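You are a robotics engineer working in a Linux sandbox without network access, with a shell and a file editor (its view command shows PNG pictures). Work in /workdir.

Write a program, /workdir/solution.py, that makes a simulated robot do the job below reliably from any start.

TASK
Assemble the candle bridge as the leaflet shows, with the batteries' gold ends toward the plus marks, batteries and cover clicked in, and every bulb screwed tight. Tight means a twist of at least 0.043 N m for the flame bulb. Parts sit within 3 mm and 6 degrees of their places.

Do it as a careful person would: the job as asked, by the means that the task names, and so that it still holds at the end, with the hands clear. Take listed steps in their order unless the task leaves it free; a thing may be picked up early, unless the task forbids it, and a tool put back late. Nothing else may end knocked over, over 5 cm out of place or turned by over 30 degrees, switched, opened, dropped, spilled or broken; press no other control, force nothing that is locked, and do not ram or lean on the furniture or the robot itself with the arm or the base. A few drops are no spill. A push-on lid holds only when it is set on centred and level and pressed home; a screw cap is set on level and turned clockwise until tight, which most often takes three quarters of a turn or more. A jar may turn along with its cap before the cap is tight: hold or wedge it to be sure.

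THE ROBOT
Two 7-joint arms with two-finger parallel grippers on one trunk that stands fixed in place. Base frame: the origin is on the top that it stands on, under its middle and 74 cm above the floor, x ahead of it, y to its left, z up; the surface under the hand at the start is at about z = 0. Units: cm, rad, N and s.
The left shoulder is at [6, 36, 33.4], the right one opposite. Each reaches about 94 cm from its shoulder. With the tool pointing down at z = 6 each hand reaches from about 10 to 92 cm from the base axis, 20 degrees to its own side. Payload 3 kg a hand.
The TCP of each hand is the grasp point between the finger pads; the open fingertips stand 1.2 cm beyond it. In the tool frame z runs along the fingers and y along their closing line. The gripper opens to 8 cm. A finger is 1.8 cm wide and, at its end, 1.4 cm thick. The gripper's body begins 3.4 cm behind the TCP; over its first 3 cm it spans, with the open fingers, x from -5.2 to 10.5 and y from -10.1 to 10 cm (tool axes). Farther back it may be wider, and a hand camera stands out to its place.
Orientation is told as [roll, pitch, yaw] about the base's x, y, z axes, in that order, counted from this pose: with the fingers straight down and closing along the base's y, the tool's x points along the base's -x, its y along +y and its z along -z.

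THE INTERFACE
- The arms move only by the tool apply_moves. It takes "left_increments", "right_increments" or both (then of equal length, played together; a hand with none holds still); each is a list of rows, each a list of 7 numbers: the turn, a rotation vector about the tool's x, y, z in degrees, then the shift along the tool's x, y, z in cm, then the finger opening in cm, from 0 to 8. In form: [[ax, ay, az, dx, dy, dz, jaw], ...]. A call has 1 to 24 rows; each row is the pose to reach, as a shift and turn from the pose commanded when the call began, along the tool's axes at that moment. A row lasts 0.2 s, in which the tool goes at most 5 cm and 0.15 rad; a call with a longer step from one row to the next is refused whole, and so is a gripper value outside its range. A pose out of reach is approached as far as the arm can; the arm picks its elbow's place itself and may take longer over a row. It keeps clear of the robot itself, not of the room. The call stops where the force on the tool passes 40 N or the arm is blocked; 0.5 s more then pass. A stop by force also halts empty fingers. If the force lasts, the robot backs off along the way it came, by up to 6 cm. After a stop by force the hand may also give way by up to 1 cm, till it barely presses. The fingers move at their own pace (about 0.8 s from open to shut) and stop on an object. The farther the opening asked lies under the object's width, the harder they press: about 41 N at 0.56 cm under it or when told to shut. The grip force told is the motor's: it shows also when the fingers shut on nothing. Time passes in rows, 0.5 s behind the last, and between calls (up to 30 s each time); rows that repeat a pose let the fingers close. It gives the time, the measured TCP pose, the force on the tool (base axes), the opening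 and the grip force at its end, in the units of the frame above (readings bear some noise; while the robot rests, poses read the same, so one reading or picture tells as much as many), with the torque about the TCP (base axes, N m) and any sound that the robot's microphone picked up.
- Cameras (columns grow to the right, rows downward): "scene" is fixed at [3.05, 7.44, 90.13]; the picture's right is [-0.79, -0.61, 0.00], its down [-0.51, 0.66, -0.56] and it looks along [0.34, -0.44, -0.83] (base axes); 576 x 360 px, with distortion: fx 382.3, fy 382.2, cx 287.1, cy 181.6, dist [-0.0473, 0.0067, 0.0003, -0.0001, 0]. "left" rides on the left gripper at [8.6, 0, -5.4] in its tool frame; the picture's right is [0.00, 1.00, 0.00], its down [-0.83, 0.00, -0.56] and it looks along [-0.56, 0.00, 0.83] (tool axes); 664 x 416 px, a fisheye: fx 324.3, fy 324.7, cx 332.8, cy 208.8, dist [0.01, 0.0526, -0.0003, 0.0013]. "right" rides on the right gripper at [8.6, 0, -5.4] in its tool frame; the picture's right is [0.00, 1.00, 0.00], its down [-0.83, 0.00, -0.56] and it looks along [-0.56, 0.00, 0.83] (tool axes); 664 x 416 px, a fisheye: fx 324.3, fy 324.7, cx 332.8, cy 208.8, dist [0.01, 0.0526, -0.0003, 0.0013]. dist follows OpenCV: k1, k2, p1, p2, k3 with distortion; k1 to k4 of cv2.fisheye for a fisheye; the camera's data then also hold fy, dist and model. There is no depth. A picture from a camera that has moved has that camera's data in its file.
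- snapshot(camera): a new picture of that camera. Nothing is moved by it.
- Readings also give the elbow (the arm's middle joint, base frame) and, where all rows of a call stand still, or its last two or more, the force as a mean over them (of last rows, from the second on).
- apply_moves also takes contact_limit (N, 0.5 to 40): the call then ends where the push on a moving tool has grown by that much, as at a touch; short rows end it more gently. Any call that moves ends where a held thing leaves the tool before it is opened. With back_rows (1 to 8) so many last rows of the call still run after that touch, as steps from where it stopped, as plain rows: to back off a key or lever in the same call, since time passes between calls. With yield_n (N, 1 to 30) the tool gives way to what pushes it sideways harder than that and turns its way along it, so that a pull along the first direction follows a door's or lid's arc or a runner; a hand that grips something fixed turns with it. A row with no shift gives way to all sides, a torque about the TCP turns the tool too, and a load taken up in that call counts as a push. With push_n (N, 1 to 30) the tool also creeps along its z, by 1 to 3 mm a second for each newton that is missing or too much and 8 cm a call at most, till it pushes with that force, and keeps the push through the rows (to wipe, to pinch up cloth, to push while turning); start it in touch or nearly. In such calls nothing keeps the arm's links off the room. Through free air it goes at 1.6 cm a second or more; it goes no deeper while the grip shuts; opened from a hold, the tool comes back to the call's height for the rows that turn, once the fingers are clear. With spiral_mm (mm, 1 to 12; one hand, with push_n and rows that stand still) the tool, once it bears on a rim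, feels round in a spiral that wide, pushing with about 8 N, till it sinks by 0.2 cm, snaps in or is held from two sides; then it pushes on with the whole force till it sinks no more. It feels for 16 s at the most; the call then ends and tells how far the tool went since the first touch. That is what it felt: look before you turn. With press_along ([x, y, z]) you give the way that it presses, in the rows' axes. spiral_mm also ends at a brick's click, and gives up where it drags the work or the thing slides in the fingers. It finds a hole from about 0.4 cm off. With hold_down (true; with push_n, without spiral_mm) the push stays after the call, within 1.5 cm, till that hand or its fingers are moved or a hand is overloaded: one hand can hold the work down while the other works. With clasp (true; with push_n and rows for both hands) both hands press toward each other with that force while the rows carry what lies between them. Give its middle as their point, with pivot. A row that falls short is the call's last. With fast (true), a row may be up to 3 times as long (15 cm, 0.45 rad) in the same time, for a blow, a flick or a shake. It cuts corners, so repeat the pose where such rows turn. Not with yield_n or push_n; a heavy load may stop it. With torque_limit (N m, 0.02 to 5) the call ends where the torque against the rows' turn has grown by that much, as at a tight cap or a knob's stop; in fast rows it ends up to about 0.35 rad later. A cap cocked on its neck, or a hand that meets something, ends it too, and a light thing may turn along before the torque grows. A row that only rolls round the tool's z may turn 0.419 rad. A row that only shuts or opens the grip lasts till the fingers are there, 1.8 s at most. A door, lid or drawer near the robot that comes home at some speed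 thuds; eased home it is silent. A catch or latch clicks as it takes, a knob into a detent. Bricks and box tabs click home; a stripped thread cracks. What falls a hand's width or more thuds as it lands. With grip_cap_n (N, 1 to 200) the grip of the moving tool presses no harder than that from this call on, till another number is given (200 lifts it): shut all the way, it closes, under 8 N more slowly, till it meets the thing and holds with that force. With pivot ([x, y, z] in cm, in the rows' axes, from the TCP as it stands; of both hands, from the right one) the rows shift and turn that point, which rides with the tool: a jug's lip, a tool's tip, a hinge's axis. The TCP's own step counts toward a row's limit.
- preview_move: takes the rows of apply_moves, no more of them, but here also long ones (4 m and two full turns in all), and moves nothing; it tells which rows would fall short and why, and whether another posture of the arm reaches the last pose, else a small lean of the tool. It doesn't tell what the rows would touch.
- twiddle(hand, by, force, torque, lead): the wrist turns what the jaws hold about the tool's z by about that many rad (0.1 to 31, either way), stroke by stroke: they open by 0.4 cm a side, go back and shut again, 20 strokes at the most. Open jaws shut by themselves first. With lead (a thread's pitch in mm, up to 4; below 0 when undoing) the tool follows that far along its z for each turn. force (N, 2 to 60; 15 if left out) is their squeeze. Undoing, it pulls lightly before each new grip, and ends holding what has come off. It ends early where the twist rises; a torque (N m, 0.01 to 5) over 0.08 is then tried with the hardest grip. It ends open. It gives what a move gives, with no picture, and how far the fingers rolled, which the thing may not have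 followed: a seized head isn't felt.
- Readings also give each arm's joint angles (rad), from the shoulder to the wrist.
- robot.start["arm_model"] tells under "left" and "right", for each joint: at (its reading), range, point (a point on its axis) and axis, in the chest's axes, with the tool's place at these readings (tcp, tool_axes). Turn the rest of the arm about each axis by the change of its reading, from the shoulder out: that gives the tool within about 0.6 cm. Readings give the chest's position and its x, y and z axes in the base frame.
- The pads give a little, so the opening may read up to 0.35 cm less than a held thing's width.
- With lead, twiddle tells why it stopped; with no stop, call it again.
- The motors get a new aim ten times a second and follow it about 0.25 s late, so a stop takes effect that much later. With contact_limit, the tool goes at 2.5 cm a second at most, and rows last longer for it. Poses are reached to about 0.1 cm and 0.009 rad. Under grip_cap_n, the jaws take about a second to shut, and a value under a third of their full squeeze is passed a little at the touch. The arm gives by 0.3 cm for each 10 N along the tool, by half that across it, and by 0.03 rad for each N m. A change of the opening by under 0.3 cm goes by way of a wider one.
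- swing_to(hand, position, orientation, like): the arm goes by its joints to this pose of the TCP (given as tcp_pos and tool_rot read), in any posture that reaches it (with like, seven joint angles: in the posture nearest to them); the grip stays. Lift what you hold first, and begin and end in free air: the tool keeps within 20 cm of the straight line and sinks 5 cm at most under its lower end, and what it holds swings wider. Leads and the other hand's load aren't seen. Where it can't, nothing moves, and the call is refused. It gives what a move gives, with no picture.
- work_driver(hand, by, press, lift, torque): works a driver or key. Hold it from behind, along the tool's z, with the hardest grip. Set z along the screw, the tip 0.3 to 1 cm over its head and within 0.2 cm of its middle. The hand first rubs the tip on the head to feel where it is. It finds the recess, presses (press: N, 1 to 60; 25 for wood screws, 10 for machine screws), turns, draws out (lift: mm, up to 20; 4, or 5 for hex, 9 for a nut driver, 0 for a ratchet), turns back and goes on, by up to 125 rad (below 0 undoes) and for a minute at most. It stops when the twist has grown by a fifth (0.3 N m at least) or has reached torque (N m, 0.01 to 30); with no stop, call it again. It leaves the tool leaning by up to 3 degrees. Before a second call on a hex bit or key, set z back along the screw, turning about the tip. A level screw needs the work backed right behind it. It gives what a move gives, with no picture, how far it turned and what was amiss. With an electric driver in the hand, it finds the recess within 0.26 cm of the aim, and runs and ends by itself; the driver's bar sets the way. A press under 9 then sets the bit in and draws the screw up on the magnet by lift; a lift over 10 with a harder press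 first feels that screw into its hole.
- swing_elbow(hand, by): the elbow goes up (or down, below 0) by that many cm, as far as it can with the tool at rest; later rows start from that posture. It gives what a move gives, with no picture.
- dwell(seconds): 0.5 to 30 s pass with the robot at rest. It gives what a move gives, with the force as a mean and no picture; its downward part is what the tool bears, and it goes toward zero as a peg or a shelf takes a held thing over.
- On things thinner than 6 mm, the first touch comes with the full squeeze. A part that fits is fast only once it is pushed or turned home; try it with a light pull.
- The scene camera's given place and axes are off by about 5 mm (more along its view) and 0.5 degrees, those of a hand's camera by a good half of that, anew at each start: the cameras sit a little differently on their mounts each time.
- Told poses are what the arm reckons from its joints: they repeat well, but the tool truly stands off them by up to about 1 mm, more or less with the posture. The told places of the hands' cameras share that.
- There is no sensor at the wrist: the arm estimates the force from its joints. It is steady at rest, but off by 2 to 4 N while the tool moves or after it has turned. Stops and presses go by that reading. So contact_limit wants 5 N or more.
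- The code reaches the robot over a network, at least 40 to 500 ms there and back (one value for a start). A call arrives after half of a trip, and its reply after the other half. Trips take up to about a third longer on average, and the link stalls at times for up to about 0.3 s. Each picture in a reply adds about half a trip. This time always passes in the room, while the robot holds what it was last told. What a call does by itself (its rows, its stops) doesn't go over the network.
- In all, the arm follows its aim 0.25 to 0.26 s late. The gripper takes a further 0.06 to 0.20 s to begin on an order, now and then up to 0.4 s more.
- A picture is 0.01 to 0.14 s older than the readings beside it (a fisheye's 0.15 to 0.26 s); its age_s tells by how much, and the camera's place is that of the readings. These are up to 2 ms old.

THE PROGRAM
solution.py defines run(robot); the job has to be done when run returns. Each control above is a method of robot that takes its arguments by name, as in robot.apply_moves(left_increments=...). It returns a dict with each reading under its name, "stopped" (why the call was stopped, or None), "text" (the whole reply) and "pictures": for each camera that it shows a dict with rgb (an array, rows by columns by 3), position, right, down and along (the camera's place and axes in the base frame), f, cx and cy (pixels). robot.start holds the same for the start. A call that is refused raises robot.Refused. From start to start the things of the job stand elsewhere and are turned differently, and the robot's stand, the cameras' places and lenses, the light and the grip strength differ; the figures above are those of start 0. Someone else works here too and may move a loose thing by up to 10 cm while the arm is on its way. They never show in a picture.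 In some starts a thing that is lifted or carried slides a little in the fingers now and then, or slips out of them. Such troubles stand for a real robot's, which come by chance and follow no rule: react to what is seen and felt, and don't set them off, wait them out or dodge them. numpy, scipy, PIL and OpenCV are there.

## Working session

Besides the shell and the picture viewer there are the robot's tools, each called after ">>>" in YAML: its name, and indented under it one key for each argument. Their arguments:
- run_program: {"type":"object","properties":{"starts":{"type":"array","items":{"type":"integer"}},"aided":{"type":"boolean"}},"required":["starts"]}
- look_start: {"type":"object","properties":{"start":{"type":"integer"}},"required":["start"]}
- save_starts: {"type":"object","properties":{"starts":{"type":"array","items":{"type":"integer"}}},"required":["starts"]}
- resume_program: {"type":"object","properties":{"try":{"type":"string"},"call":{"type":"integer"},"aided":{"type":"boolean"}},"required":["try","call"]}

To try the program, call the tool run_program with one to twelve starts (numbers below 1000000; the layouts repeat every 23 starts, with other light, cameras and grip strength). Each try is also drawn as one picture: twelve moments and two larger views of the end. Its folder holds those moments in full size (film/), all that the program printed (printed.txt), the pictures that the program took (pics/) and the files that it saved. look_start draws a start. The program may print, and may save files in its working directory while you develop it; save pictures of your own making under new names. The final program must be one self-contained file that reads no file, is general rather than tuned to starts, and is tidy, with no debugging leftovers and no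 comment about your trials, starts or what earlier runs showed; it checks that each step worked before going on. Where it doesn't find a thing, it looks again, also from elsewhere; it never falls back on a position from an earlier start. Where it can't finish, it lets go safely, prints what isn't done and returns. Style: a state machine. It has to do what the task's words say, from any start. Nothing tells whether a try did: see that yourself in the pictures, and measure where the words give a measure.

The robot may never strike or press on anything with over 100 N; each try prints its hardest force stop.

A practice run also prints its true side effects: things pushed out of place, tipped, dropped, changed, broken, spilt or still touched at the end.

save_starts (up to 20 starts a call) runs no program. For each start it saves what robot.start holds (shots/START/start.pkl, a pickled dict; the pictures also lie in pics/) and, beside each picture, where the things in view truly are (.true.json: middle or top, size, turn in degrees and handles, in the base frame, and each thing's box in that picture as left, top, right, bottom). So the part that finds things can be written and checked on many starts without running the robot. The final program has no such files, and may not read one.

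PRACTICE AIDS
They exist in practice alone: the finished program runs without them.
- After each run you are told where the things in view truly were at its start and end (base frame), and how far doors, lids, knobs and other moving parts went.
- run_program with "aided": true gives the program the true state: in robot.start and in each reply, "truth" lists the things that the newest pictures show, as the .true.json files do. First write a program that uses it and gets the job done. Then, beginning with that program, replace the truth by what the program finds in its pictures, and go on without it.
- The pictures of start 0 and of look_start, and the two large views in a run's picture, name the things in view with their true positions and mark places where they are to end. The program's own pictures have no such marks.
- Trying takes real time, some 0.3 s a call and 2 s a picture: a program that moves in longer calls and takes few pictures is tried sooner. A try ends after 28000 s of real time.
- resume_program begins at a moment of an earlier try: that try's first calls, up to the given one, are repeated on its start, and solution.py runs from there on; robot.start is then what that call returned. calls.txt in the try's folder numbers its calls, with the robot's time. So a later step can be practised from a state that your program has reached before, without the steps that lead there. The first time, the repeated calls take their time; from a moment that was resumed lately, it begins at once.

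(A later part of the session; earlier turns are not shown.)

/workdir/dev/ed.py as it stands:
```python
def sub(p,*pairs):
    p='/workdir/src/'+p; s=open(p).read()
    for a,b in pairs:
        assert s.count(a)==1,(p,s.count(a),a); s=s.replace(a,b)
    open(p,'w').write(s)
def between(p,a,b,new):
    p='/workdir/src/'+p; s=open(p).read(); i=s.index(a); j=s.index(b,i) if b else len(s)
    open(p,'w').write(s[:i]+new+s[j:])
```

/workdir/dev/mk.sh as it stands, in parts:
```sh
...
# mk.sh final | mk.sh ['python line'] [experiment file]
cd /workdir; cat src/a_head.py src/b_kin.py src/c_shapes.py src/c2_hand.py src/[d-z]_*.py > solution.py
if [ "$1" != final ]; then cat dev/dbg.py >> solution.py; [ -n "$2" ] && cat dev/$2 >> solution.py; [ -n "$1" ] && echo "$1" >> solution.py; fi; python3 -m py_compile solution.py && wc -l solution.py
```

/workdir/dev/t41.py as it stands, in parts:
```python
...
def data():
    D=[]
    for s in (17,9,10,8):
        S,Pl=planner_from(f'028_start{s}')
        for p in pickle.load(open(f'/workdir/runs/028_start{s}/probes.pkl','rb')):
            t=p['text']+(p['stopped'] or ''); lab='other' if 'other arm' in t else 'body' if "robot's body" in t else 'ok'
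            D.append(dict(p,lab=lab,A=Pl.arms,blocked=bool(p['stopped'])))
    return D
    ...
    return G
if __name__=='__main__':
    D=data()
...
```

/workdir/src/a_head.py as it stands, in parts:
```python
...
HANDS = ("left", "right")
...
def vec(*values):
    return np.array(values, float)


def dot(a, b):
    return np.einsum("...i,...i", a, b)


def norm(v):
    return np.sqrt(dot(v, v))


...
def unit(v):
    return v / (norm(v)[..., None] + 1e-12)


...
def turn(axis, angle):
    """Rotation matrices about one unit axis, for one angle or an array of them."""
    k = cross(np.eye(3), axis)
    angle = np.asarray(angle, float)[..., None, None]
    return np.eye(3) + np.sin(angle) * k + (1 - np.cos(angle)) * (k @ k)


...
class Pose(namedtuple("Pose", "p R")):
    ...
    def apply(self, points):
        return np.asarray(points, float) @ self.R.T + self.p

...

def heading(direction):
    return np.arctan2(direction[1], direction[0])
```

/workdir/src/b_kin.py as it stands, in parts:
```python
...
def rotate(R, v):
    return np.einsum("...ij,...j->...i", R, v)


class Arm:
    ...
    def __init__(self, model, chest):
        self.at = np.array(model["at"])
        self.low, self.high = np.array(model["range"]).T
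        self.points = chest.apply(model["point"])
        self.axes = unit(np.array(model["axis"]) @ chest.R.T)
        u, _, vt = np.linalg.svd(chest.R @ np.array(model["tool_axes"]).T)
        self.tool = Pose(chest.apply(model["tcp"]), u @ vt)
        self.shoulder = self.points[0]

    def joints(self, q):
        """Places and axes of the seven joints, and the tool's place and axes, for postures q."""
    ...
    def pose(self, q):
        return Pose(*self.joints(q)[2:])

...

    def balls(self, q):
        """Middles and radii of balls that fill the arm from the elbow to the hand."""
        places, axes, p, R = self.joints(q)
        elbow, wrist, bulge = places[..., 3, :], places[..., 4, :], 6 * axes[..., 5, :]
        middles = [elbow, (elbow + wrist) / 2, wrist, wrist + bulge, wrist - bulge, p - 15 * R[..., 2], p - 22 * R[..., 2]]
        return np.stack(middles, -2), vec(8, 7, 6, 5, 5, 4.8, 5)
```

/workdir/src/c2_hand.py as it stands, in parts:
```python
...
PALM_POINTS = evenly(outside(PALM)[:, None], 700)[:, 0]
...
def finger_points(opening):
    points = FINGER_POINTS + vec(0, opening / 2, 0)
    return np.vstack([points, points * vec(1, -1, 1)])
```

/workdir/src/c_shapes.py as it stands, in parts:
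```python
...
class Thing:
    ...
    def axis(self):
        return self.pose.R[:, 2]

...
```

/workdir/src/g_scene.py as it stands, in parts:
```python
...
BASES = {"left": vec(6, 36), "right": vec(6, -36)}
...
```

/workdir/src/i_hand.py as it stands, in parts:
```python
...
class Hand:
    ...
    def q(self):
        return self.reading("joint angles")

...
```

```bash
cd /workdir/dev; export OMP_NUM_THREADS=1 OPENBLAS_NUM_THREADS=1
python3 - <<'E'
from ed import *
between('b_kin.py','    def balls(self, q):',None,'''    def shoulder_bar(self, q):
        """Half the bar that the shoulder makes along the second joint's axis."""
        return 7 * rotate(turn(self.axes[0], q[..., 0] - self.at[0]), self.axes[1])

    def balls(self, q):
        """Middles and radii of balls that fill the arm from the elbow to the hand; the wrist bulges to one side."""
        places, axes, p, R = self.joints(q)
        elbow, wrist, hinge, tool = places[..., 3, :], places[..., 4, :], axes[..., 3, :], R[..., 2]
        back, bulge = -self.side * axes[..., 4, :], self.side * axes[..., 5, :]
        balls = [(elbow + 6 * hinge, 6), (elbow - 6 * hinge, 6), (wrist + 31 * back, 6), (wrist + 22 * back, 6),
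                 (wrist + 8 * bulge + 16 * back, 3.3), (wrist + 8 * bulge + 8 * back, 3.3), (wrist + 8 * bulge, 4.5),
                 (wrist + bulge, 5), (p - 24.5 * tool, 4.5), (p - 19 * tool, 4.6), (p - 14 * tool, 4.6)]
        return np.stack([middle for middle, _ in balls], -2), vec(*(radius for _, radius in balls))
''')
sub('b_kin.py',("        self.shoulder = self.points[0]\n","        self.shoulder = self.points[0]\n        self.side = np.sign(self.axes[0, 2])   # the two arms are mirror images\n"))
sub('a_head.py',("def heading(direction):",'''def from_bar(points, middle, half):
    """How far the points lie from a line that reaches from its middle by `half` either way."""
    offsets = points - middle
    return norm(offsets - np.clip(dot(offsets, half) / dot(half, half), -1, 1)[..., None] * half)


def heading(direction):'''))
E
cat > t50.py <<'E'
from t41 import *
D=data(); A=D[0]['A']
for h in HANDS:
    P,X,p,R=A[h].joints(A[h].at); print(h,A[h].side,(-A[h].side*X[4])@unit(P[3]-P[4]),A[h].shoulder_bar(A[h].at)/7,X[1])
def room(d):
    h=d['hand']; o=HANDS[1-HANDS.index(h)]; arm,oth=d['A'][h],d['A'][o]; q=d['q'][h]
    m,r=arm.balls(q); T=arm.pose(q); H=T.apply(np.vstack([PALM_POINTS,finger_points(4)])); m2=np.vstack([m,T.apply(PALM_POINTS[:60])]); r2=np.r_[r,np.full(60,-.6)]
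    G={'own':from_bar(m2,arm.shoulder,arm.shoulder_bar(q))-8.5-r2,'oth':from_bar(m2,oth.shoulder,oth.shoulder_bar(d['q'][o]))-8.5-r2,
       'ocol':norm(m[:,:2]-oth.shoulder[:2])-9-r,'scol':from_bar(m,arm.shoulder*(1,1,.5),arm.shoulder*(0,0,.5))-9-r,'pole':norm(m[:,:2]-(-6,0))-6-r,
       'hb':np.min([norm(H[:,:2]-b)-np.interp(H[:,2],(14,17,40,50),(10.5,9,9,0)) for b in BASES.values()],0),'hp':norm(H[:,:2]-(-6,0))-8.5}
    k=min(G,key=lambda k:G[k].min()); return G[k].min(),k,G[k].argmin()
if __name__=='__main__':
    R=[(room(d),d) for d in D]
    for k in 'own oth ocol scol pole hb hp'.split():
        b=np.sort([r[0] for r,d in R if r[1]==k and d['lab']!='ok']); o=np.sort([r[0] for r,d in R if r[1]==k and d['lab']=='ok'])
        print(k,len(b),np.percentile(b,[0,25,50,75,90]).round(1) if len(b) else '',b[b>.8].round(1),'ok',o[:5].round(1))
    for r,d in R:
        if d['lab']!='ok' and r[0]>1.2:
            h=d['hand']; o=HANDS[1-HANDS.index(h)]; print(np.round(r[0],1),r[1:],d['lab'],d['tag'],h,d['pose'][0].round(0),d['q'][h].round(1),d['q'][o][:3].round(1),d['text'][-40:])
E
python3 t50.py
```

```text
left -1.0 0.9776756998059808 [0.442 0.897 0.   ] [0.442 0.897 0.   ]
right 1.0 0.9777111498909203 [0.206 0.979 0.   ] [0.206 0.979 0.   ]
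own 9 [-1.1 -0.9 -0.5 -0.5  0.3] [] ok [-2.8 -1.6 -1.1 -0.9 -0.7]
oth 59 [-2.  -0.8 -0.4 -0.1  0.6] [1.  1.2 1.5 1.6] ok [-1.7 -0.7 -0.1  0.   0. ]
ocol 2 [-0.9 -0.7 -0.5 -0.3 -0.2] [] ok [9.3 9.4]
scol 0  [] ok []
pole 12 [-5.5 -3.6 -1.7 -1.6 -1. ] [] ok [-5.  -4.8 -4.6 -3.7 -3.1]
hb 72 [-3.8 -0.8 -0.4 -0.2  0.2] [] ok [-2.9 -2.5 -2.  -1.4 -1.3]
hp 15 [-5.2 -3.5 -2.5 -1.2 -0.3] [] ok [-5.  -3.9 -3.5 -2.8 -2.3]
1.6 ('oth', np.int64(11)) other other right [25. 27. 23.] [ 1.3  0.4 -0.1  1.7  0.   1.  -2.3] [-0.8 -0.  -0.4]  other arm; short by 0.5 cm and 0.0 rad)
1.5 ('oth', np.int64(53)) other other left [ 26. -20.  23.] [ 0.4  1.1  1.3  1.4 -0.8  1.9 -3.1] [-1.2  0.   0.1]  other arm; short by 0.6 cm and 0.0 rad)
```

```bash
cd /workdir && wc -l src/* && cat src/a_head.py src/b_kin.py src/c2_hand.py
```

```text
  135 src/a_head.py
  128 src/b_kin.py
   31 src/c2_hand.py
  143 src/c_shapes.py
  281 src/d_view.py
  142 src/e_find.py
   63 src/f_table.py
  116 src/g_scene.py
  346 src/h_plan.py
  112 src/i_hand.py
  408 src/j_job.py
 1905 total
"""Assembles the candle bridge: batteries, cover, drip rings, sleeves and bulbs, in the leaflet's order.

All lengths are in cm and all places in the base frame, unless a name or a comment says otherwise.
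"""
import contextlib
import enum
import functools
import itertools
from collections import namedtuple

import cv2
import numpy as np
from scipy import ndimage
from scipy.spatial import ConvexHull
from scipy.spatial.transform import Rotation

HANDS = ("left", "right")
UP = np.array([0.0, 0.0, 1.0])
TOOL_DOWN = np.diag([-1.0, 1.0, -1.0])


# ---------------------------------------------------------------- geometry

def vec(*values):
    return np.array(values, float)


def dot(a, b):
    return np.einsum("...i,...i", a, b)


def norm(v):
    return np.sqrt(dot(v, v))


def cross(a, b):
    return a[..., [1, 2, 0]] * b[..., [2, 0, 1]] - a[..., [2, 0, 1]] * b[..., [1, 2, 0]]


def unit(v):
    return v / (norm(v)[..., None] + 1e-12)


def wrap(angle):
    return (angle + np.pi) % (2 * np.pi) - np.pi


def turn(axis, angle):
    """Rotation matrices about one unit axis, for one angle or an array of them."""
    k = cross(np.eye(3), axis)
    angle = np.asarray(angle, float)[..., None, None]
    return np.eye(3) + np.sin(angle) * k + (1 - np.cos(angle)) * (k @ k)


def from_rotvec(v):
    return Rotation.from_rotvec(v).as_matrix()


def to_rotvec(R):
    return Rotation.from_matrix(R).as_rotvec()


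def tool_axes(yaw, pitch=0.0, roll=0.0):
    """The tool's axes; a pitch below zero leans the hand toward its camera's side."""
    return turn(UP, yaw) @ turn(vec(0, 1, 0), pitch) @ turn(vec(1, 0, 0), roll) @ TOOL_DOWN


class Pose(namedtuple("Pose", "p R")):
    """A place and axes."""

    def apply(self, points):
        return np.asarray(points, float) @ self.R.T + self.p

    def local(self, points):
        return (np.asarray(points, float) - self.p) @ self.R

    def times(self, other):
        return Pose(self.apply(other.p), self.R @ other.R)

    def inverse(self):
        return Pose(-self.p @ self.R, self.R.T)

    def shifted(self, by):
        return Pose(self.p + by, self.R)

    def raised(self, by):
        return self.shifted(by * UP)

    def backed(self, by):
        return self.shifted(-by * self.R[:, 2])

    def rolled(self, by):
        return Pose(self.p, self.R @ turn(UP, by))

    def at_height(self, z):
        return self.raised(z - self.p[2])

    def nudged(self, step):
        """Shifted by step[:3] and turned about its own origin by step[3:], in the outer axes."""
        return Pose(self.p + step[:3], from_rotvec(step[3:]) @ self.R)

    def toward(self, other, share):
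        return Pose(self.p + share * (other.p - self.p), self.R @ from_rotvec(share * to_rotvec(self.R.T @ other.R)))

    def gap(self, other):
        """Distance and angle to another pose."""
        return norm(other.p - self.p), norm(to_rotvec(self.R.T @ other.R))


def level_pose(x, y, z, yaw):
    return Pose(vec(x, y, z), turn(UP, yaw))


def line(poses, step=3.0):
    """Poses at short steps along the straight lines through the given ones, without the first."""
    between = []
    for a, b in zip(poses, poses[1:]):
        distance, angle = a.gap(b)
        count = int(max(distance / step, angle / 0.135)) + 1
        between += [a.toward(b, (i + 1) / count) for i in range(count)]
    return between


def stacked(poses):
    return np.array([pose.p for pose in poses]), np.array([pose.R for pose in poses])


def from_bar(points, middle, half):
    """How far the points lie from a line that reaches from its middle by `half` either way."""
    offsets = points - middle
    return norm(offsets - np.clip(dot(offsets, half) / dot(half, half), -1, 1)[..., None] * half)


def heading(direction):
    return np.arctan2(direction[1], direction[0])


# ---------------------------------------------------------------- arm kinematics

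def angle_about(axis, a, b):
    """The turn about an axis that takes the direction of a to that of b."""
    return np.arctan2(dot(cross(a, b), axis), dot(a, b) - dot(a, axis) * dot(b, axis))


def two_turns(first, second, a, b, sign):
    """Angles for which turn(first) @ turn(second) takes a to b; the two axes are at right angles."""
    normal = cross(first, second)
    along_first, along_second = dot(b, first), dot(a, second)
    rest = dot(a, a) - along_first ** 2 - along_second ** 2
    middle = (along_first[..., None] * first + along_second[..., None] * second
              + sign * np.sqrt(np.maximum(rest, 0))[..., None] * normal)
    return angle_about(first, middle, b), angle_about(second, a, middle), rest >= 0


def rotate(R, v):
    return np.einsum("...ij,...j->...i", R, v)


class Arm:
    """Forward and inverse kinematics of one arm, from the model that the robot tells."""

    def __init__(self, model, chest):
        self.at = np.array(model["at"])
        self.low, self.high = np.array(model["range"]).T
        self.points = chest.apply(model["point"])
        self.axes = unit(np.array(model["axis"]) @ chest.R.T)
        u, _, vt = np.linalg.svd(chest.R @ np.array(model["tool_axes"]).T)
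        self.tool = Pose(chest.apply(model["tcp"]), u @ vt)
        self.shoulder = self.points[0]
        self.side = np.sign(self.axes[0, 2])   # the two arms are mirror images

    def joints(self, q):
        """Places and axes of the seven joints, and the tool's place and axes, for postures q."""
        R = np.broadcast_to(np.eye(3), q.shape[:-1] + (3, 3))
        t = np.zeros(q.shape[:-1] + (3,))
        places, axes = [], []
        for i in range(7):
            places.append(rotate(R, self.points[i]) + t)
            axes.append(rotate(R, self.axes[i]))
            R = R @ turn(self.axes[i], q[..., i] - self.at[i])
            t = places[-1] - rotate(R, self.points[i])
        return np.stack(places, -2), np.stack(axes, -2), rotate(R, self.tool.p) + t, R @ self.tool.R

    def postures(self, p, R, last):
        """Postures [4 branches, ..., 7] that give the tool pose (p, R) with the last joint at `last`,
        and which of them exist."""
        w, c, shoulder, wrist = self.axes, self.points, self.shoulder, self.points[4]
        whole = R @ self.tool.R.T
        forearm = whole @ turn(w[6], self.at[6] - last)
        reach = p + rotate(whole, c[6] - self.tool.p) + rotate(forearm, wrist - c[6]) - shoulder
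        a, b = wrist - c[3], shoulder - c[3]
        cosine = (a @ a + b @ b - dot(reach, reach)) / (2 * norm(a) * norm(b))
        folded = angle_about(w[3], a, b)
        d4 = folded - np.sign(folded) * np.arccos(np.clip(cosine, -1, 1))
        back = -rotate(np.swapaxes(forearm, -1, -2), reach)
        bent = rotate(turn(w[3], -d4), b) - a
        found, valid = [], []
        for wrist_sign in (1, -1):
            d5, d6, exists = two_turns(w[4], w[5], back, bent, wrist_sign)
            upper = forearm @ turn(w[5], -d6) @ turn(w[4], -d5) @ turn(w[3], -d4)
            for shoulder_sign in (1, -1):
                d1, d2, _ = two_turns(w[0], w[1], np.broadcast_to(w[2], reach.shape), rotate(upper, w[2]), shoulder_sign)
                d3 = angle_about(w[2], w[1], rotate(turn(w[1], -d2) @ turn(w[0], -d1) @ upper, w[1]))
                q = self.at + np.stack([d1, d2, d3, d4, d5, d6, np.broadcast_to(last - self.at[6], d1.shape)], -1)
                middle = (self.low + self.high) / 2
                q = middle + wrap(q - middle)
                found.append(q)
                valid.append(exists & (np.abs(cosine) < 1))
        return np.array(found), np.array(valid)

    def strain(self, q, least=0.04):
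        """How awkward the postures are; endless for those at a joint's end or with the elbow straight."""
        margin = np.minimum(np.minimum(q - self.low, self.high - q).min(-1), q[..., 3] - 0.55)
        cost = q ** 2 @ vec(0.03, 0, 0.25, 0, 0.25, 0, 0) + 6 * np.maximum(0.4 - margin, 0) ** 2
        return np.where(margin > least, cost, np.inf)

    def choices(self, p, R):
        """Postures [pose, choice, 7] for the poses, and their strain."""
        q, exists = self.postures(p[:, None], R[:, None], np.linspace(self.low[6], self.high[6], 60)[1:-1])
        return np.hstack(q), np.hstack(np.where(exists, self.strain(q), np.inf))

    def easiest(self, p, R):
        q, strain = self.choices(p, R)
        return q[np.arange(len(p)), strain.argmin(1)], strain.min(1)

    def others(self, pose, count=4):
        """Yields the next easiest postures for a pose that differ clearly from the easiest and from each other."""
        (q,), (strain,) = self.choices(*stacked([pose]))
        for _ in range(count):
            strain[norm(q - q[strain.argmin()]) < 0.6] = np.inf
            if np.isfinite(strain.min()):
                yield q[strain.argmin()]

    def pose(self, q):
        return Pose(*self.joints(q)[2:])

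    def follow(self, q, poses):
        """The postures that the arm takes along the poses, moving its joints as little as it can,
        and whether it gets through."""
        track, misses = [], []
        for pose in poses:
            for _ in range(2):
                places, axes, p, R = self.joints(q)
                gains = np.hstack([cross(axes, p - places) / 30, axes])
                error = np.hstack([(pose.p - p) / 30, cross(R.T, pose.R.T).sum(0) / 2])
                q = q + gains @ np.linalg.solve(gains.T @ gains + 1e-4 * np.eye(6), error)
            track.append(q)
            misses.append(norm(error))
        return np.array(track), max(misses) < 0.03 and np.isfinite(self.strain(np.array(track))).all()

    def shoulder_bar(self, q):
        """Half the bar that the shoulder makes along the second joint's axis."""
        return 7 * rotate(turn(self.axes[0], q[..., 0] - self.at[0]), self.axes[1])

    def balls(self, q):
        """Middles and radii of balls that fill the arm from the elbow to the hand; the wrist bulges to one side."""
        places, axes, p, R = self.joints(q)
        elbow, wrist, hinge, tool = places[..., 3, :], places[..., 4, :], axes[..., 3, :], R[..., 2]
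        back, bulge = -self.side * axes[..., 4, :], self.side * axes[..., 5, :]
        balls = [(elbow + 6 * hinge, 6), (elbow - 6 * hinge, 6), (wrist + 31 * back, 6), (wrist + 22 * back, 6),
                 (wrist + 8 * bulge + 16 * back, 3.3), (wrist + 8 * bulge + 8 * back, 3.3), (wrist + 8 * bulge, 4.5),
                 (wrist + bulge, 5), (p - 24.5 * tool, 4.5), (p - 19 * tool, 4.6), (p - 14 * tool, 4.6)]
        return np.stack([middle for middle, _ in balls], -2), vec(*(radius for _, radius in balls))

# One finger, with the face of its pad at y = 0.
FINGER = [box((-0.9, 0.9), (0, 1.45), (-0.55, 1.2)),
          Solid([[x, y, z] for x in (-1.0, 1.0) for y, z in ((0.9, -0.5), (1.55, -0.5), (1.5, -2.1), (2.07, -2.0))]),
          Solid([[x, y, z] for x in (-1.05, 1.05) for y, z in ((0.8, -2.0), (2.07, -2.0), (0.8, -3.4), (2.72, -3.4))])]
# The straight edges of its dark pad that the hand's camera sees: start, end and the way out of the pad.
PAD_EDGES = np.array([[(0.884, 0.2, 0.918), (0.884, 0.7, 0.918), (0, 0, 1)],
                      [(0.884, 0.95, 0.8), (0.884, 0.95, -0.4), (0, 1, 0)],
                      [(0.7, 0.812, -0.625), (-0.6, 0.812, -0.625), (0, 1, 0)],
                      [(-0.796, 0.15, -0.625), (-0.796, 0.6, -0.625), (-1, 0, 0)]])
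# The gripper's body: the slab with its thicker middle and shoulder, a block at its back, and the camera on its bar.
PALM = [box((-1.87, 1.87), (-10.1, 10.1), (-10.3, -3.4), spacing=0.8),
        Solid([[a * x, b * y, z] for a in (1, -1) for b in (1, -1)
               for x, y, z in ((1.87, 5.5, -4), (2.7, 3, -4), (1.87, 6.2, -10.3), (3.15, 3, -10.3))], spacing=0.9),
        box((-2.6, 2.6), (3, 8), (-10.3, -7.9), spacing=0.8),
        box((-5.2, -2.7), (-1.7, 1.7), (-8, -4.4), spacing=0.9),
        box((7.3, 10.6), (-1.5, 1.5), (-8, -4.4), spacing=0.9), box((2.7, 7.3), (-0.6, 0.6), (-10.3, -6.5), spacing=1.2)]


def outside(solids):
    """Points all over the solids."""
    return np.concatenate([points for solid in solids for points in (solid.corners, solid.edges[:, 0], solid.skin[:, 0])])


PALM_POINTS = evenly(outside(PALM)[:, None], 700)[:, 0]
FINGER_POINTS = np.vstack([FINGER[0].corners, evenly(outside(FINGER)[:, None], 70)[:, 0]])


def finger_points(opening):
    points = FINGER_POINTS + vec(0, opening / 2, 0)
    return np.vstack([points, points * vec(1, -1, 1)])
```

```bash
cd /workdir && cat src/g_scene.py
```

```text
# ---------------------------------------------------------------- the scene

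# What the hands keep away from: the space under the leaflet, the wall, and the next workplace to the left.
BEHIND_LEAFLET = Kind("leaflet", [box((0, 20), (-21, 21), (-1, 29.7), spacing=30)])
SURROUNDINGS = Kind("surroundings", [box((36, 60), (-150, 150), (0, 150), spacing=90),
                                     box((-17, 17), (45, 110), (0, 3), spacing=90),
                                     box((-17, 17), (52, 110), (0, 16), spacing=90),
                                     box((16, 36), (50, 110), (0, 27), spacing=90)])
BASES = {"left": vec(6, 36), "right": vec(6, -36)}
OTHER_BASE = {"left": BASES["right"], "right": BASES["left"]}
OTHER_SHOULDER = {"left": vec(12.1, -32.6, 33.4), "right": vec(12.1, 32.6, 33.4)}   # while that arm is parked


class Seat:
    """Where a part is to end, in the bridge's frame. From `entry` above that the part meets the bridge,
    and `drops` tells how little each height above it is liked as the one at which the part is let go."""

    def __init__(self, kind, place, entry, drops):
        self.kind, self.entry, self.drops = kind, entry, drops
        self.pose = Pose(vec(*place), LYING if kind is BATTERY else np.eye(3))
        self.name = f"{kind.name} at {place[0]:+.0f} cm"
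        self.empty()

    def empty(self):
        """Rings and sleeves are fast once they are on; the other parts have to be pressed or turned home."""
        self.filled, self.fast, self.done = False, self.kind in (RING, SLEEVE), False


def leaflet_steps():
    """The seats in the leaflet's order; the outer posts come first, which leaves the hand most room."""
    return [*(Seat(BATTERY, (x, BOX_Y, 2.6), 1.7, {0.95: 0, 1.85: 0.3}) for x in (-2.8, 2.8)),
            Seat(COVER, (0, BOX_Y, 2.75), 2.7, {0.65: 0, 1.2: 1.5, 2.6: 5}),
            *(Seat(RING, (x, y, top - POST_LENGTH + 0.55), 7.0, {3.6: 0, 4.6: 0.25, 5.6: 0.5}) for x, y, top in POSTS),
            *(Seat(SLEEVE, (x, y, top - POST_LENGTH + 4.0), 5.9, {0.6: 0, 2.0: 0.25, 3.6: 0.5}) for x, y, top in POSTS),
            *(Seat(BULB, (x, y, top + 1.6), 1.0, {0.6: 0}) for x, y, top in POSTS)]


class Scene:
    """What is known of the things on the table."""

    def __init__(self, bridge, mat, leaflet):
        self.bridge, self.mat, self.leaflet = bridge, mat, leaflet
        self.keep_out = [Thing(BEHIND_LEAFLET, leaflet.pose), Thing(SURROUNDINGS, mat.pose)]
        self.seats = leaflet_steps()
        self.loose = []
        self.clutter = Clutter()
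        self.stale = True

    def take_stock(self, views, held):
        """Finds the loose parts that are still needed, besides the one that is held, and the clutter."""
        self.loose = []
        for kind in (COVER, SLEEVE, BATTERY, BULB, RING):
            count = sum(seat.kind is kind and not seat.filled for seat in self.seats) - bool(held and held.kind is kind)
            if count:
                self.loose += find(kind, count, views, self.things(), self.on_workplace, 0.12)
        self.clutter.update(views, self.things())
        self.stale = False

    def part_at(self, seat):
        return Thing(seat.kind, self.bridge.pose.times(seat.pose))

    def things(self, *but):
        """All that may hide something or be in the way, but for the given things and seats."""
        seated = [self.part_at(seat) for seat in self.seats if seat.filled and seat not in but]
        return [thing for thing in (self.bridge, self.leaflet, *seated, *self.loose) if thing not in but]

    def on_workplace(self, places):
        local = self.mat.pose.local(places)[..., :2]
        return np.all((local > (-46, -54)) & (local < (36, 45)), -1)

    def distance(self, points, but=None, within=2.0):
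        """How far the points lie from everything on the table, and from the scene camera's pole."""
        flat = points.reshape(-1, 3)
        x, y, z = np.ascontiguousarray(flat.T)
        level = Thing(but.kind, at_rest(but, 0.4) or but.pose).foot if isinstance(but, Thing) else 0
        gaps = np.minimum(self.clutter.distance(flat, level), np.hypot(x, y) - 3)
        for thing in (*self.things(but, self.leaflet), *self.keep_out):
            corners = thing.pose.apply(thing.kind.corners)
            low, high = corners.min(0) - within, corners.max(0) + within
            near = np.flatnonzero((x > low[0]) & (x < high[0]) & (y > low[1]) & (y < high[1]) & (z < high[2]))
            if len(near):
                gaps[near] = np.minimum(gaps[near], thing.distance(flat[near], within))
        return np.minimum(gaps, within).reshape(points.shape[:-1])

    def clearance(self, points, but=None):
        """The least room that each row of points of a hand has, also from the table and the arms' bases."""
        z = points[..., 2]
        columns = [norm(points[..., :2] - base) - np.interp(z, (14, 16, 40, 50), (10, 8, 8, 0)) for base in BASES.values()]
        pole, table = norm(points[..., :2]) - 5.3, np.where(z < 0.1, -1, z + 0.8)
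        return np.min([self.distance(points, but), *columns, pole, table], 0).min(-1)

    def lying_on(self, part):
        """The loose parts that would be taken along if this one were lifted."""
        lifted = [Thing(part.kind, part.pose.raised(by)) for by in (0.8, 2.0)]
        return [other for other in self.loose if other is not part and norm(other.pose.p - part.pose.p) < 10
                and any(overlap(thing, other) > 0.25 for thing in lifted)]

    def in_the_way(self, part):
        """The loose parts that lie on this one, else those close by, the nearest first."""
        near = [other for other in self.loose if other is not part and norm(other.pose.p - part.pose.p) < 11]
        return self.lying_on(part) or sorted(near, key=lambda other: norm(other.pose.p - part.pose.p))

    def free_spots(self, part, count=8):
        """Bare places near the part that both hands reach, the best first."""
        points = FLOOR[::5, ::5][self.on_workplace(FLOOR[::5, ::5])]
        floor, above = (self.distance(points + z * UP, within=11) for z in (0.5, 6))
        radii = np.array([norm(points[:, :2] - base) for base in BASES.values()])
        cost = (0.15 * np.maximum(np.abs(radii - 53) - 20, 0).sum(0) - 0.4 * np.minimum(floor, 6) - 0.2 * above
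                + 0.01 * norm(points - part.pose.p) + np.where((floor > part.kind.radius + 0.5) & (points[:, 0] > 12), 0, np.inf))
        spots = []
        while len(spots) < count and np.isfinite(cost.min()):
            spots.append(points[cost.argmin()])
            cost[norm(points - spots[-1]) < 7] = np.inf
        return spots
```

```bash
cd /workdir && cat src/h_plan.py
```

```text
# ---------------------------------------------------------------- grips

LEANS = np.radians([0, 15, -15, 30, -30, 45, -45, 60, -60, 75, -75, 90, -90])
YAWS = np.radians(np.arange(0, 360, 15))
GAP = 1.0      # by so much the fingers stand wider than a part that they come to
SLACK = 0.4    # and at least by so much when they leave it
STROKE = 1.2   # rad by which the wrist turns a bulb at a time


class Grip(namedtuple("Grip", "pose width cost aside askew", defaults=[0.0, 0.0])):
    """The tool in the part's frame, the width that the fingers close on, and how little the grip is liked. Where
    room is short, the hand comes down `aside` from there or `askew`, and the closing fingers draw the part square."""

    @property
    def opening(self):
        return self.width + GAP + 2 * abs(self.aside)


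def grip_at(point, axes, on_pad, width, cost=0.0):
    """The grip that lays a point (x, z) of the pads on a point of the part."""
    return Grip(Pose(vec(*point) - axes @ vec(on_pad[0], 0, on_pad[1]), axes), width, cost)


def side_grips(along, width, cost=0.0):
    """Grips across a round part: with the pads' middle, or with their end where the table is near."""
    return [*(grip_at((0, 0, along), tool_axes(0, lean), (0, 0.3), width, cost) for lean in LEANS[:9]),
            *(grip_at((0, 0, along), tool_axes(0, lean), (0.25 * np.sign(lean), 0.75), width, cost + 0.1) for lean in LEANS[5:])]


GRIPS = {
    BATTERY: [*(grip_at((0, 0, 0), turn(vec(1, 0, 0), side * np.pi / 2), (0, 0.85), 4.95) for side in (1, -1)),
              *side_grips(0, 2.5, 0.5), *side_grips(1.6, 2.5, 2.0)[3:], *side_grips(-1.6, 2.5, 2.0)[3:]],
    COVER: [*(grip_at((3.1, 0, 0.95), tool_axes(yaw), (0, 0.9), 4.0) for yaw in (0, np.pi)),
            *(grip_at((x, 0, 0.4), tool_axes(0, lean), (0, 0.3), 4.0, 0.5 + 0.1 * abs(x))
              for x in (0, 4.5, -4.5) for lean in LEANS[[0, 3, 4, 5]])],
    RING: [grip_at((0, 0, 0.25 * abs(lean)), tool_axes(0, lean), (np.clip(-1.2 * lean, -0.55, 0.55), 0.85), 3.8, abs(lean))
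           for lean in LEANS[:7]],
    SLEEVE: [*side_grips(1.9, 2.2), *side_grips(0.6, 2.2, 0.3)],
    BULB: [grip_at((0, 0, -0.1), TOOL_DOWN, (0, 0.3), 1.95), *side_grips(-0.1, 1.95, 1.5)[1:]],
}
for flat, askew in ((RING, 0), (BATTERY, 0), (COVER, 0), (COVER, 0.3)):
    GRIPS[flat] += [grip._replace(cost=grip.cost + 1.5 + 3 * askew, aside=side, askew=side * askew)
                    for grip in GRIPS[flat] if grip.width > 3 and not grip.aside for side in (1, -1)]


def alike(kind, pose, spins=24):
    """All the poses in which a part would lie as it does in this one."""
    if not kind.is_round:
        return [pose, pose.rolled(np.pi)]
    poses = []
    for z in (pose.R[:, 2], -pose.R[:, 2])[:1 + (kind in (RING, SLEEVE))]:
        y = unit(cross(z, UP if abs(z[2]) < 0.7 else vec(1, 0, 0)))
        poses += [Pose(pose.p, R) for R in np.column_stack([cross(y, z), y, z]) @ turn(UP, np.arange(spins) * 2 * np.pi / spins)]
    return poses


# ---------------------------------------------------------------- planning

class Trouble(Exception):
    """A step did not go as it should, or can't be done."""


# A hand's pose at its work, the pose from which it goes straight there, the one it goes on to, and a posture.
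Stance = namedtuple("Stance", "cost hand pose before after q")
Transfer = namedtuple("Transfer", "cost part grip pick place goals seat", defaults=[None])


def tilt_cost(R):
    tilt = np.arccos(np.clip(-R[..., 2, 2], -1, 1))
    return np.where(tilt < 1.6, 1.5 * tilt ** 2, np.inf)


def crowding(clearance, wanted):
    return np.where(clearance > 0.05, 2 * np.maximum(1 - clearance / wanted, 0) ** 2, np.inf)


def placed(points, p, R):
    """The points of a hand at each of its poses."""
    return points @ np.swapaxes(R, 1, 2) + p[:, None]


def pick_choices(part, grip, spins):
    tool = grip.pose.times(Pose(vec(0, grip.aside, 0), turn(vec(1, 0, 0), grip.askew)))
    tools = [pose.times(tool) for pose in alike(part.kind, part.pose, spins)]
    return [(0.0, tool, tool.backed(4), tool.raised(2)) for tool in tools]


def along_bulb(kind, tool):
    """Whether a tool, given in the part's frame, holds a bulb so that the wrist can turn it in."""
    return kind is BULB and tool.R[2, 2] < -0.998 and norm(tool.local(np.zeros(3))[:2]) < 0.15


def place_choices(kind, goals, grip):
    """`goals` lists (cost, pose of the part, height from which it comes down)."""
    stroke = STROKE * along_bulb(kind, grip.pose)
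    return [(cost, tool, tool.raised(height), tool.rolled(stroke)) for cost, goal, height in goals
            for tool in (pose.times(grip.pose) for pose in alike(kind, goal))]


def spot_goals(kind, spot):
    """The ways to lay a part down at a spot on the table."""
    goals = []
    for axes in [LYING] if kind is BATTERY else stances(kind):
        place = spot + (0.05 - (kind.corners @ axes[2]).min()) * UP
        yaws = np.arange(4) * np.pi / 4 if axes is LYING or kind is COVER else [0.0]
        goals += [(0.0, Pose(place, turn(UP, yaw) @ axes), 4.0) for yaw in yaws]
    return goals


class Planner:
    """Chooses grips, stances and routes that the arms reach and that keep clear of the scene."""

    def __init__(self, scene, arms):
        self.scene, self.arms = scene, arms
        self.shunned = []

    def is_shunned(self, stance):
        return any(stance.hand == other.hand and norm(stance.pose.p - other.pose.p) < 0.5
                   and np.trace(stance.pose.R.T @ other.pose.R) > 2.96 for other in self.shunned)

    def arm_room(self, hand, q):
        middles, radii = self.arms[hand].balls(q)
        gaps = [self.scene.distance(middles, within=10), middles[..., 2], norm(middles[..., :2] - OTHER_BASE[hand]) - 13,
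                norm(middles - OTHER_SHOULDER[hand]) - vec(11, 11, 11, 11, 11, 8.5, 8.5)]
        return (np.min(gaps, 0) - radii).min(-1)

    def stances(self, choices, opening, but=None, hands=HANDS):
        """The workable ones among choices of (cost, pose, before, after), for any of the hands, the best first."""
        p, R = stacked([choice[1] for choice in choices])
        costs = tilt_cost(R) + [choice[0] for choice in choices]
        for points, wanted in ((PALM_POINTS[:60], 0.05), (finger_points(opening), 0.8), (PALM_POINTS, 1.5)):
            left = np.flatnonzero(np.isfinite(costs))
            costs[left] += crowding(self.scene.clearance(placed(points, p[left], R[left]), but), wanted)
        left, found = np.flatnonzero(np.isfinite(costs)), []
        for hand in hands if len(left) else ():
            q, strain = self.arms[hand].easiest(p[left], R[left])
            totals = (costs[left] + strain + crowding(self.arm_room(hand, q), 2.0)
                      + crowding(norm(p[left, :2] - OTHER_BASE[hand]) - 19, 11))
            found += [Stance(total, hand, *choices[i][1:], posture) for i, total, posture in zip(left, totals, q) if total < np.inf]
        return sorted(found, key=lambda stance: stance.cost)

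    def along(self, hand, q, *poses):
        """The posture in which the arm ends if it goes straight through the poses from q; None if it can't."""
        steps = line(poses)
        track, through = self.arms[hand].follow(q, steps)
        palms = placed(PALM_POINTS, *stacked(steps))
        if through and min(self.scene.clearance(palms).min(), self.arm_room(hand, track).min()) > 0:
            return track[-1]

    def best(self, stances):
        """The best of the stances from which the arm gets on to its poses before and after, in some posture;
        it is better still if it gets on farther straight."""
        chosen, least = None, np.inf
        for stance in itertools.filterfalse(self.is_shunned, stances):
            arm, way_in = self.arms[stance.hand], unit(stance.before.p - stance.pose.p)
            if stance.cost > least:
                break
            for q in itertools.chain([stance.q], arm.others(stance.pose)):
                cost = stance.cost + arm.strain(q) - arm.strain(stance.q)
                if cost < least and all(self.reaches(stance, q, end) for end in (stance.before, stance.after)):
                    cost += 1.0 * (not self.reaches(stance, q, stance.before.shifted(5 * way_in)))
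                    if cost < least:
                        chosen, least = stance._replace(q=q, cost=cost), cost - 0.2
        return chosen

    def reaches(self, stance, q, pose):
        return self.along(stance.hand, q, stance.pose, pose) is not None

    def transfer(self, parts, goals, hands=HANDS, spins=24):
        """The best way for one hand to take one of the parts to one of the goals, or None."""
        kind = parts[0].kind
        grips = GRIPS[kind]

        def least_tilt(poses):
            axes = np.array([pose.R for one in poses for pose in alike(kind, one)])
            return np.array([tilt_cost(axes @ grip.pose.R).min() for grip in grips])

        @functools.cache
        def options(number, part):
            grip = grips[number]
            if part:
                return self.stances(pick_choices(part, grip, spins), grip.opening, part, hands)
            return self.stances(place_choices(kind, goals, grip), grip.width + SLACK, None, hands)

        @functools.cache
        def best(number, part, hand):
            return self.best(stance for stance in options(number, part) if stance.hand == hand)

        placing = least_tilt([goal for _, goal, _ in goals]) + [grip.cost for grip in grips]
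        bounds = [(bound, number, part) for part in parts for number, bound in enumerate(placing + least_tilt([part.pose]))]
        chosen, least = None, np.inf
        for (bound, number, part), hand in itertools.product(sorted(bounds, key=lambda entry: entry[0]), hands):
            if bound < least and options(number, None):
                costs = [min((s.cost for s in options(number, at) if s.hand == hand), default=np.inf) for at in (part, None)]
                if grips[number].cost + sum(costs) < least and best(number, part, hand) and best(number, None, hand):
                    pick, place = best(number, part, hand), best(number, None, hand)
                    cost = grips[number].cost + pick.cost + place.cost
                    if cost < least:
                        chosen, least = Transfer(cost, part, grips[number], pick, place, goals), cost - 0.2
        return chosen

    def seat_goals(self, seat):
        pose = self.scene.part_at(seat).pose
        return [(cost, pose.raised(drop), max(seat.entry - drop, 0) + 1) for drop, cost in seat.drops.items()]

    def set_aside(self, part, onward):
        """A transfer of the part to a free spot, from which it can go on to the goals `onward`, if there are any."""
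        if not any(self.best(self.stances(pick_choices(part, grip, 72), grip.opening, part)) for grip in GRIPS[part.kind]):
            return None
        for spot in self.scene.free_spots(part):
            goals = spot_goals(part.kind, spot)
            transfer = self.transfer([part], goals) or self.transfer([part], goals, spins=72)
            if transfer:
                before, part.pose = part.pose, transfer.place.pose.times(transfer.grip.pose.inverse())
                goes_on = not onward or self.transfer([part], onward)
                part.pose = before
                if goes_on:
                    return transfer

    def next_transfer(self, seat):
        """The transfer that fills the seat, else one that prepares that, else None."""
        parts = [part for part in self.scene.loose if part.kind is seat.kind]
        free = [part for part in parts if not self.scene.lying_on(part)]
        goals = self.seat_goals(seat)
        direct = free and self.transfer(free, goals)
        if not (direct and (direct.cost < 7 or direct.part.set_aside)):
            near = {other: None for part in parts for other in self.scene.in_the_way(part) if not direct}
            hiding = [other for other in self.scene.loose if other.foot > 0.6 and not parts]
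            for part in (*free, *near, *hiding):
                transfer = part.set_aside < 2 and self.set_aside(part, part in free and goals)
                if transfer:
                    return transfer
        return direct and direct._replace(seat=seat)

    def placing(self, transfer, held):
        """The stance in which a held part is let go as planned, or else at a free spot; what it is laid on;
        and its pose there. The hand makes up for a slight swing of the part in the fingers only where it has room."""
        grips = [transfer.grip._replace(pose=held.pose.inverse(), cost=0)]
        if transfer.grip.pose.gap(grips[0].pose)[1] < 0.1:
            grips.append(transfer.grip._replace(pose=Pose(held.pose.p, transfer.grip.pose.R.T).inverse(), cost=1))
        planned = (self.seat_goals(transfer.seat), self.scene.bridge) if transfer.seat else (transfer.goals, self.scene.mat)
        spots = ((spot_goals(held.kind, spot), self.scene.mat) for spot in self.scene.free_spots(transfer.part))
        for goals, support in (planned, *spots):
            choices = [(cost + grip.cost, *poses) for grip in grips for cost, *poses in place_choices(held.kind, goals, grip)]
            stance = self.best(self.stances(choices, transfer.grip.width + SLACK, None, [transfer.pick.hand]))
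            if stance:
                return stance, support, support.pose.inverse().times(stance.pose.times(held.pose))
        raise Trouble(f"no place for the {held.kind.name}")

    def has_room(self, hand, tool, opening, but=None):
        return bool(self.stances([(0, tool, tool, tool)], opening, but, [hand]))

    def over(self, seat, hand, height, leans, opening, lead_in, stroke=0.0):
        """The best stance, by choice of the given hand, with the lowest edge of the fingertips so high over the
        middle of a seated part."""
        point = self.scene.part_at(seat).pose.raised(height).p
        yaws = heading(self.scene.bridge.pose.R[:, 0]) + YAWS
        tools = [grip_at(point, tool_axes(yaw, lean), (-0.9 * np.sign(lean), 1.2), 0).pose for yaw in yaws for lean in leans]
        stances = self.stances([(0, tool, tool.raised(lead_in), tool.rolled(stroke)) for tool in tools], opening, seat)
        stance = self.best(sorted((s._replace(cost=s.cost + 0.7 * (s.hand != hand)) for s in stances), key=lambda s: s.cost))
        if not stance:
            self.shunned.clear()
            raise Trouble(f"no hand gets to the {seat.name}")
        return stance


class Route:
    """Finds postures through which an arm swings from one posture to another, with some points of its hand clear."""

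    def __init__(self, planner, hand, start, goal, points):
        self.planner, self.hand, self.arm, self.points = planner, hand, planner.arms[hand], points
        self.ends = np.array([start, goal])
        self.random = np.random.default_rng(len(planner.shunned))

    def rooms(self, q):
        """The room of the hand, of the arm, and over parts that may have come to stand anywhere."""
        points = placed(self.points, *self.arm.joints(q)[2:])
        shoulders = np.min([norm(points - arm.shoulder).min(1) for arm in self.planner.arms.values()], 0) - 12
        arm = np.minimum(self.planner.arm_room(self.hand, q), shoulders) + 1
        return np.stack([self.planner.scene.clearance(points), arm, points[..., 2].min(1) - 6], 1)

    def no_tighter(self, postures, q):
        """Which of the postures leave as much room as q does, or enough."""
        rooms = self.rooms(np.vstack([q, postures]))
        return (rooms[1:] > np.minimum(rooms[0], 1.2) - 0.1).all(1) & np.isfinite(self.arm.strain(postures, 0.02)), rooms[1:]

    def passable(self, a, b, gain):
        """A swing may be tight only near ends that are; it has to gain so much room for each cm away from them."""
        count = max(norm(self.arm.pose(a).p - self.arm.pose(b).p) / 1.5, np.abs(a - b).max() / 0.1) + 3
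        for way in (np.linspace(a, b, int(count / 4) + 3), np.linspace(a, b, int(count))):
            places, rooms = self.arm.joints(way)[2], self.rooms(way)
            eased = rooms[[0, -1]] - 0.15 + gain * norm(places[:, None] - places[[0, -1]])[..., None]
            if (rooms < np.minimum(1.8, eased.min(1))).any():
                return False
        return True

    def rise(self, q):
        """Steps straight up."""
        pose = self.arm.pose(q)
        track = self.arm.follow(q, line([pose, pose.at_height(max(30, pose.p[2]))], 4.0))[0]
        return track[self.no_tighter(track, q)[0]]

    def climb(self, q):
        """Short steps by the joints toward the open space ahead of the shoulder."""
        chain = [q]
        for _ in range(18):
            here = chain[-1]
            tries = here + self.random.normal(size=(200, 7)) * self.random.uniform(0.02, 0.2, (200, 1))
            places = self.arm.joints(tries)[2]
            offsets = places - self.arm.shoulder
            cost = (np.abs(offsets[:, 2]) + 0.4 * np.abs(norm(offsets[:, :2]) - 42) + 0.1 * np.abs(offsets[:, 1])
                    + 3 * self.arm.strain(tries) + 2 * norm(tries - self.ends.mean(0))
                    + 3 * np.maximum(norm(places - self.arm.pose(here).p) - 4, 0))
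            best = cost.argsort()[:50:2]
            free, rooms = self.no_tighter(tries[best], q)
            ranked = tries[best[free][np.argsort(cost[best[free]] - 2 * rooms[free, 0])]]
            chain += itertools.islice((there for there in ranked if self.passable(here, there, 0)), 1)
        return chain[1:]

    def crossing(self, a, b):
        """The postures, if any, by way of which the arm gets from a to b; None if there are none."""
        if self.passable(a, b, 0.15):
            return []
        tries = (a + b) / 2 + self.random.normal(size=(100, 7)) * np.linspace(0.05, 0.7, 100)[:, None]
        roomy = tries[(self.rooms(tries) > 1.8).all(1) & np.isfinite(self.arm.strain(tries))]
        return next(([q] for q in roomy if self.passable(a, q, 0.15) and self.passable(q, b, 0.15)), None)

    def cut_short(self, q, chain):
        """The chain of postures after q without those that can be left out; None if it is barred."""
        for number in reversed(range(len(chain))):
            if self.passable(q, chain[number], 0.15 if number else 0):
                rest = self.cut_short(chain[number], chain[number + 1:]) if number + 1 < len(chain) else []
                return None if rest is None else [chain[number], *rest]

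    def find(self):
        start, goal = self.ends
        if self.passable(start, goal, 0.15):
            return [goal]
        for ascent in (self.rise, self.climb, self.climb, self.climb):
            up, down = [start, *ascent(start)], [goal, *ascent(goal)]
            crossing = self.crossing(up[-1], down[-1])
            route = crossing is not None and self.cut_short(start, [*up[1:], *crossing, *down[::-1]])
            if route:
                return route
```

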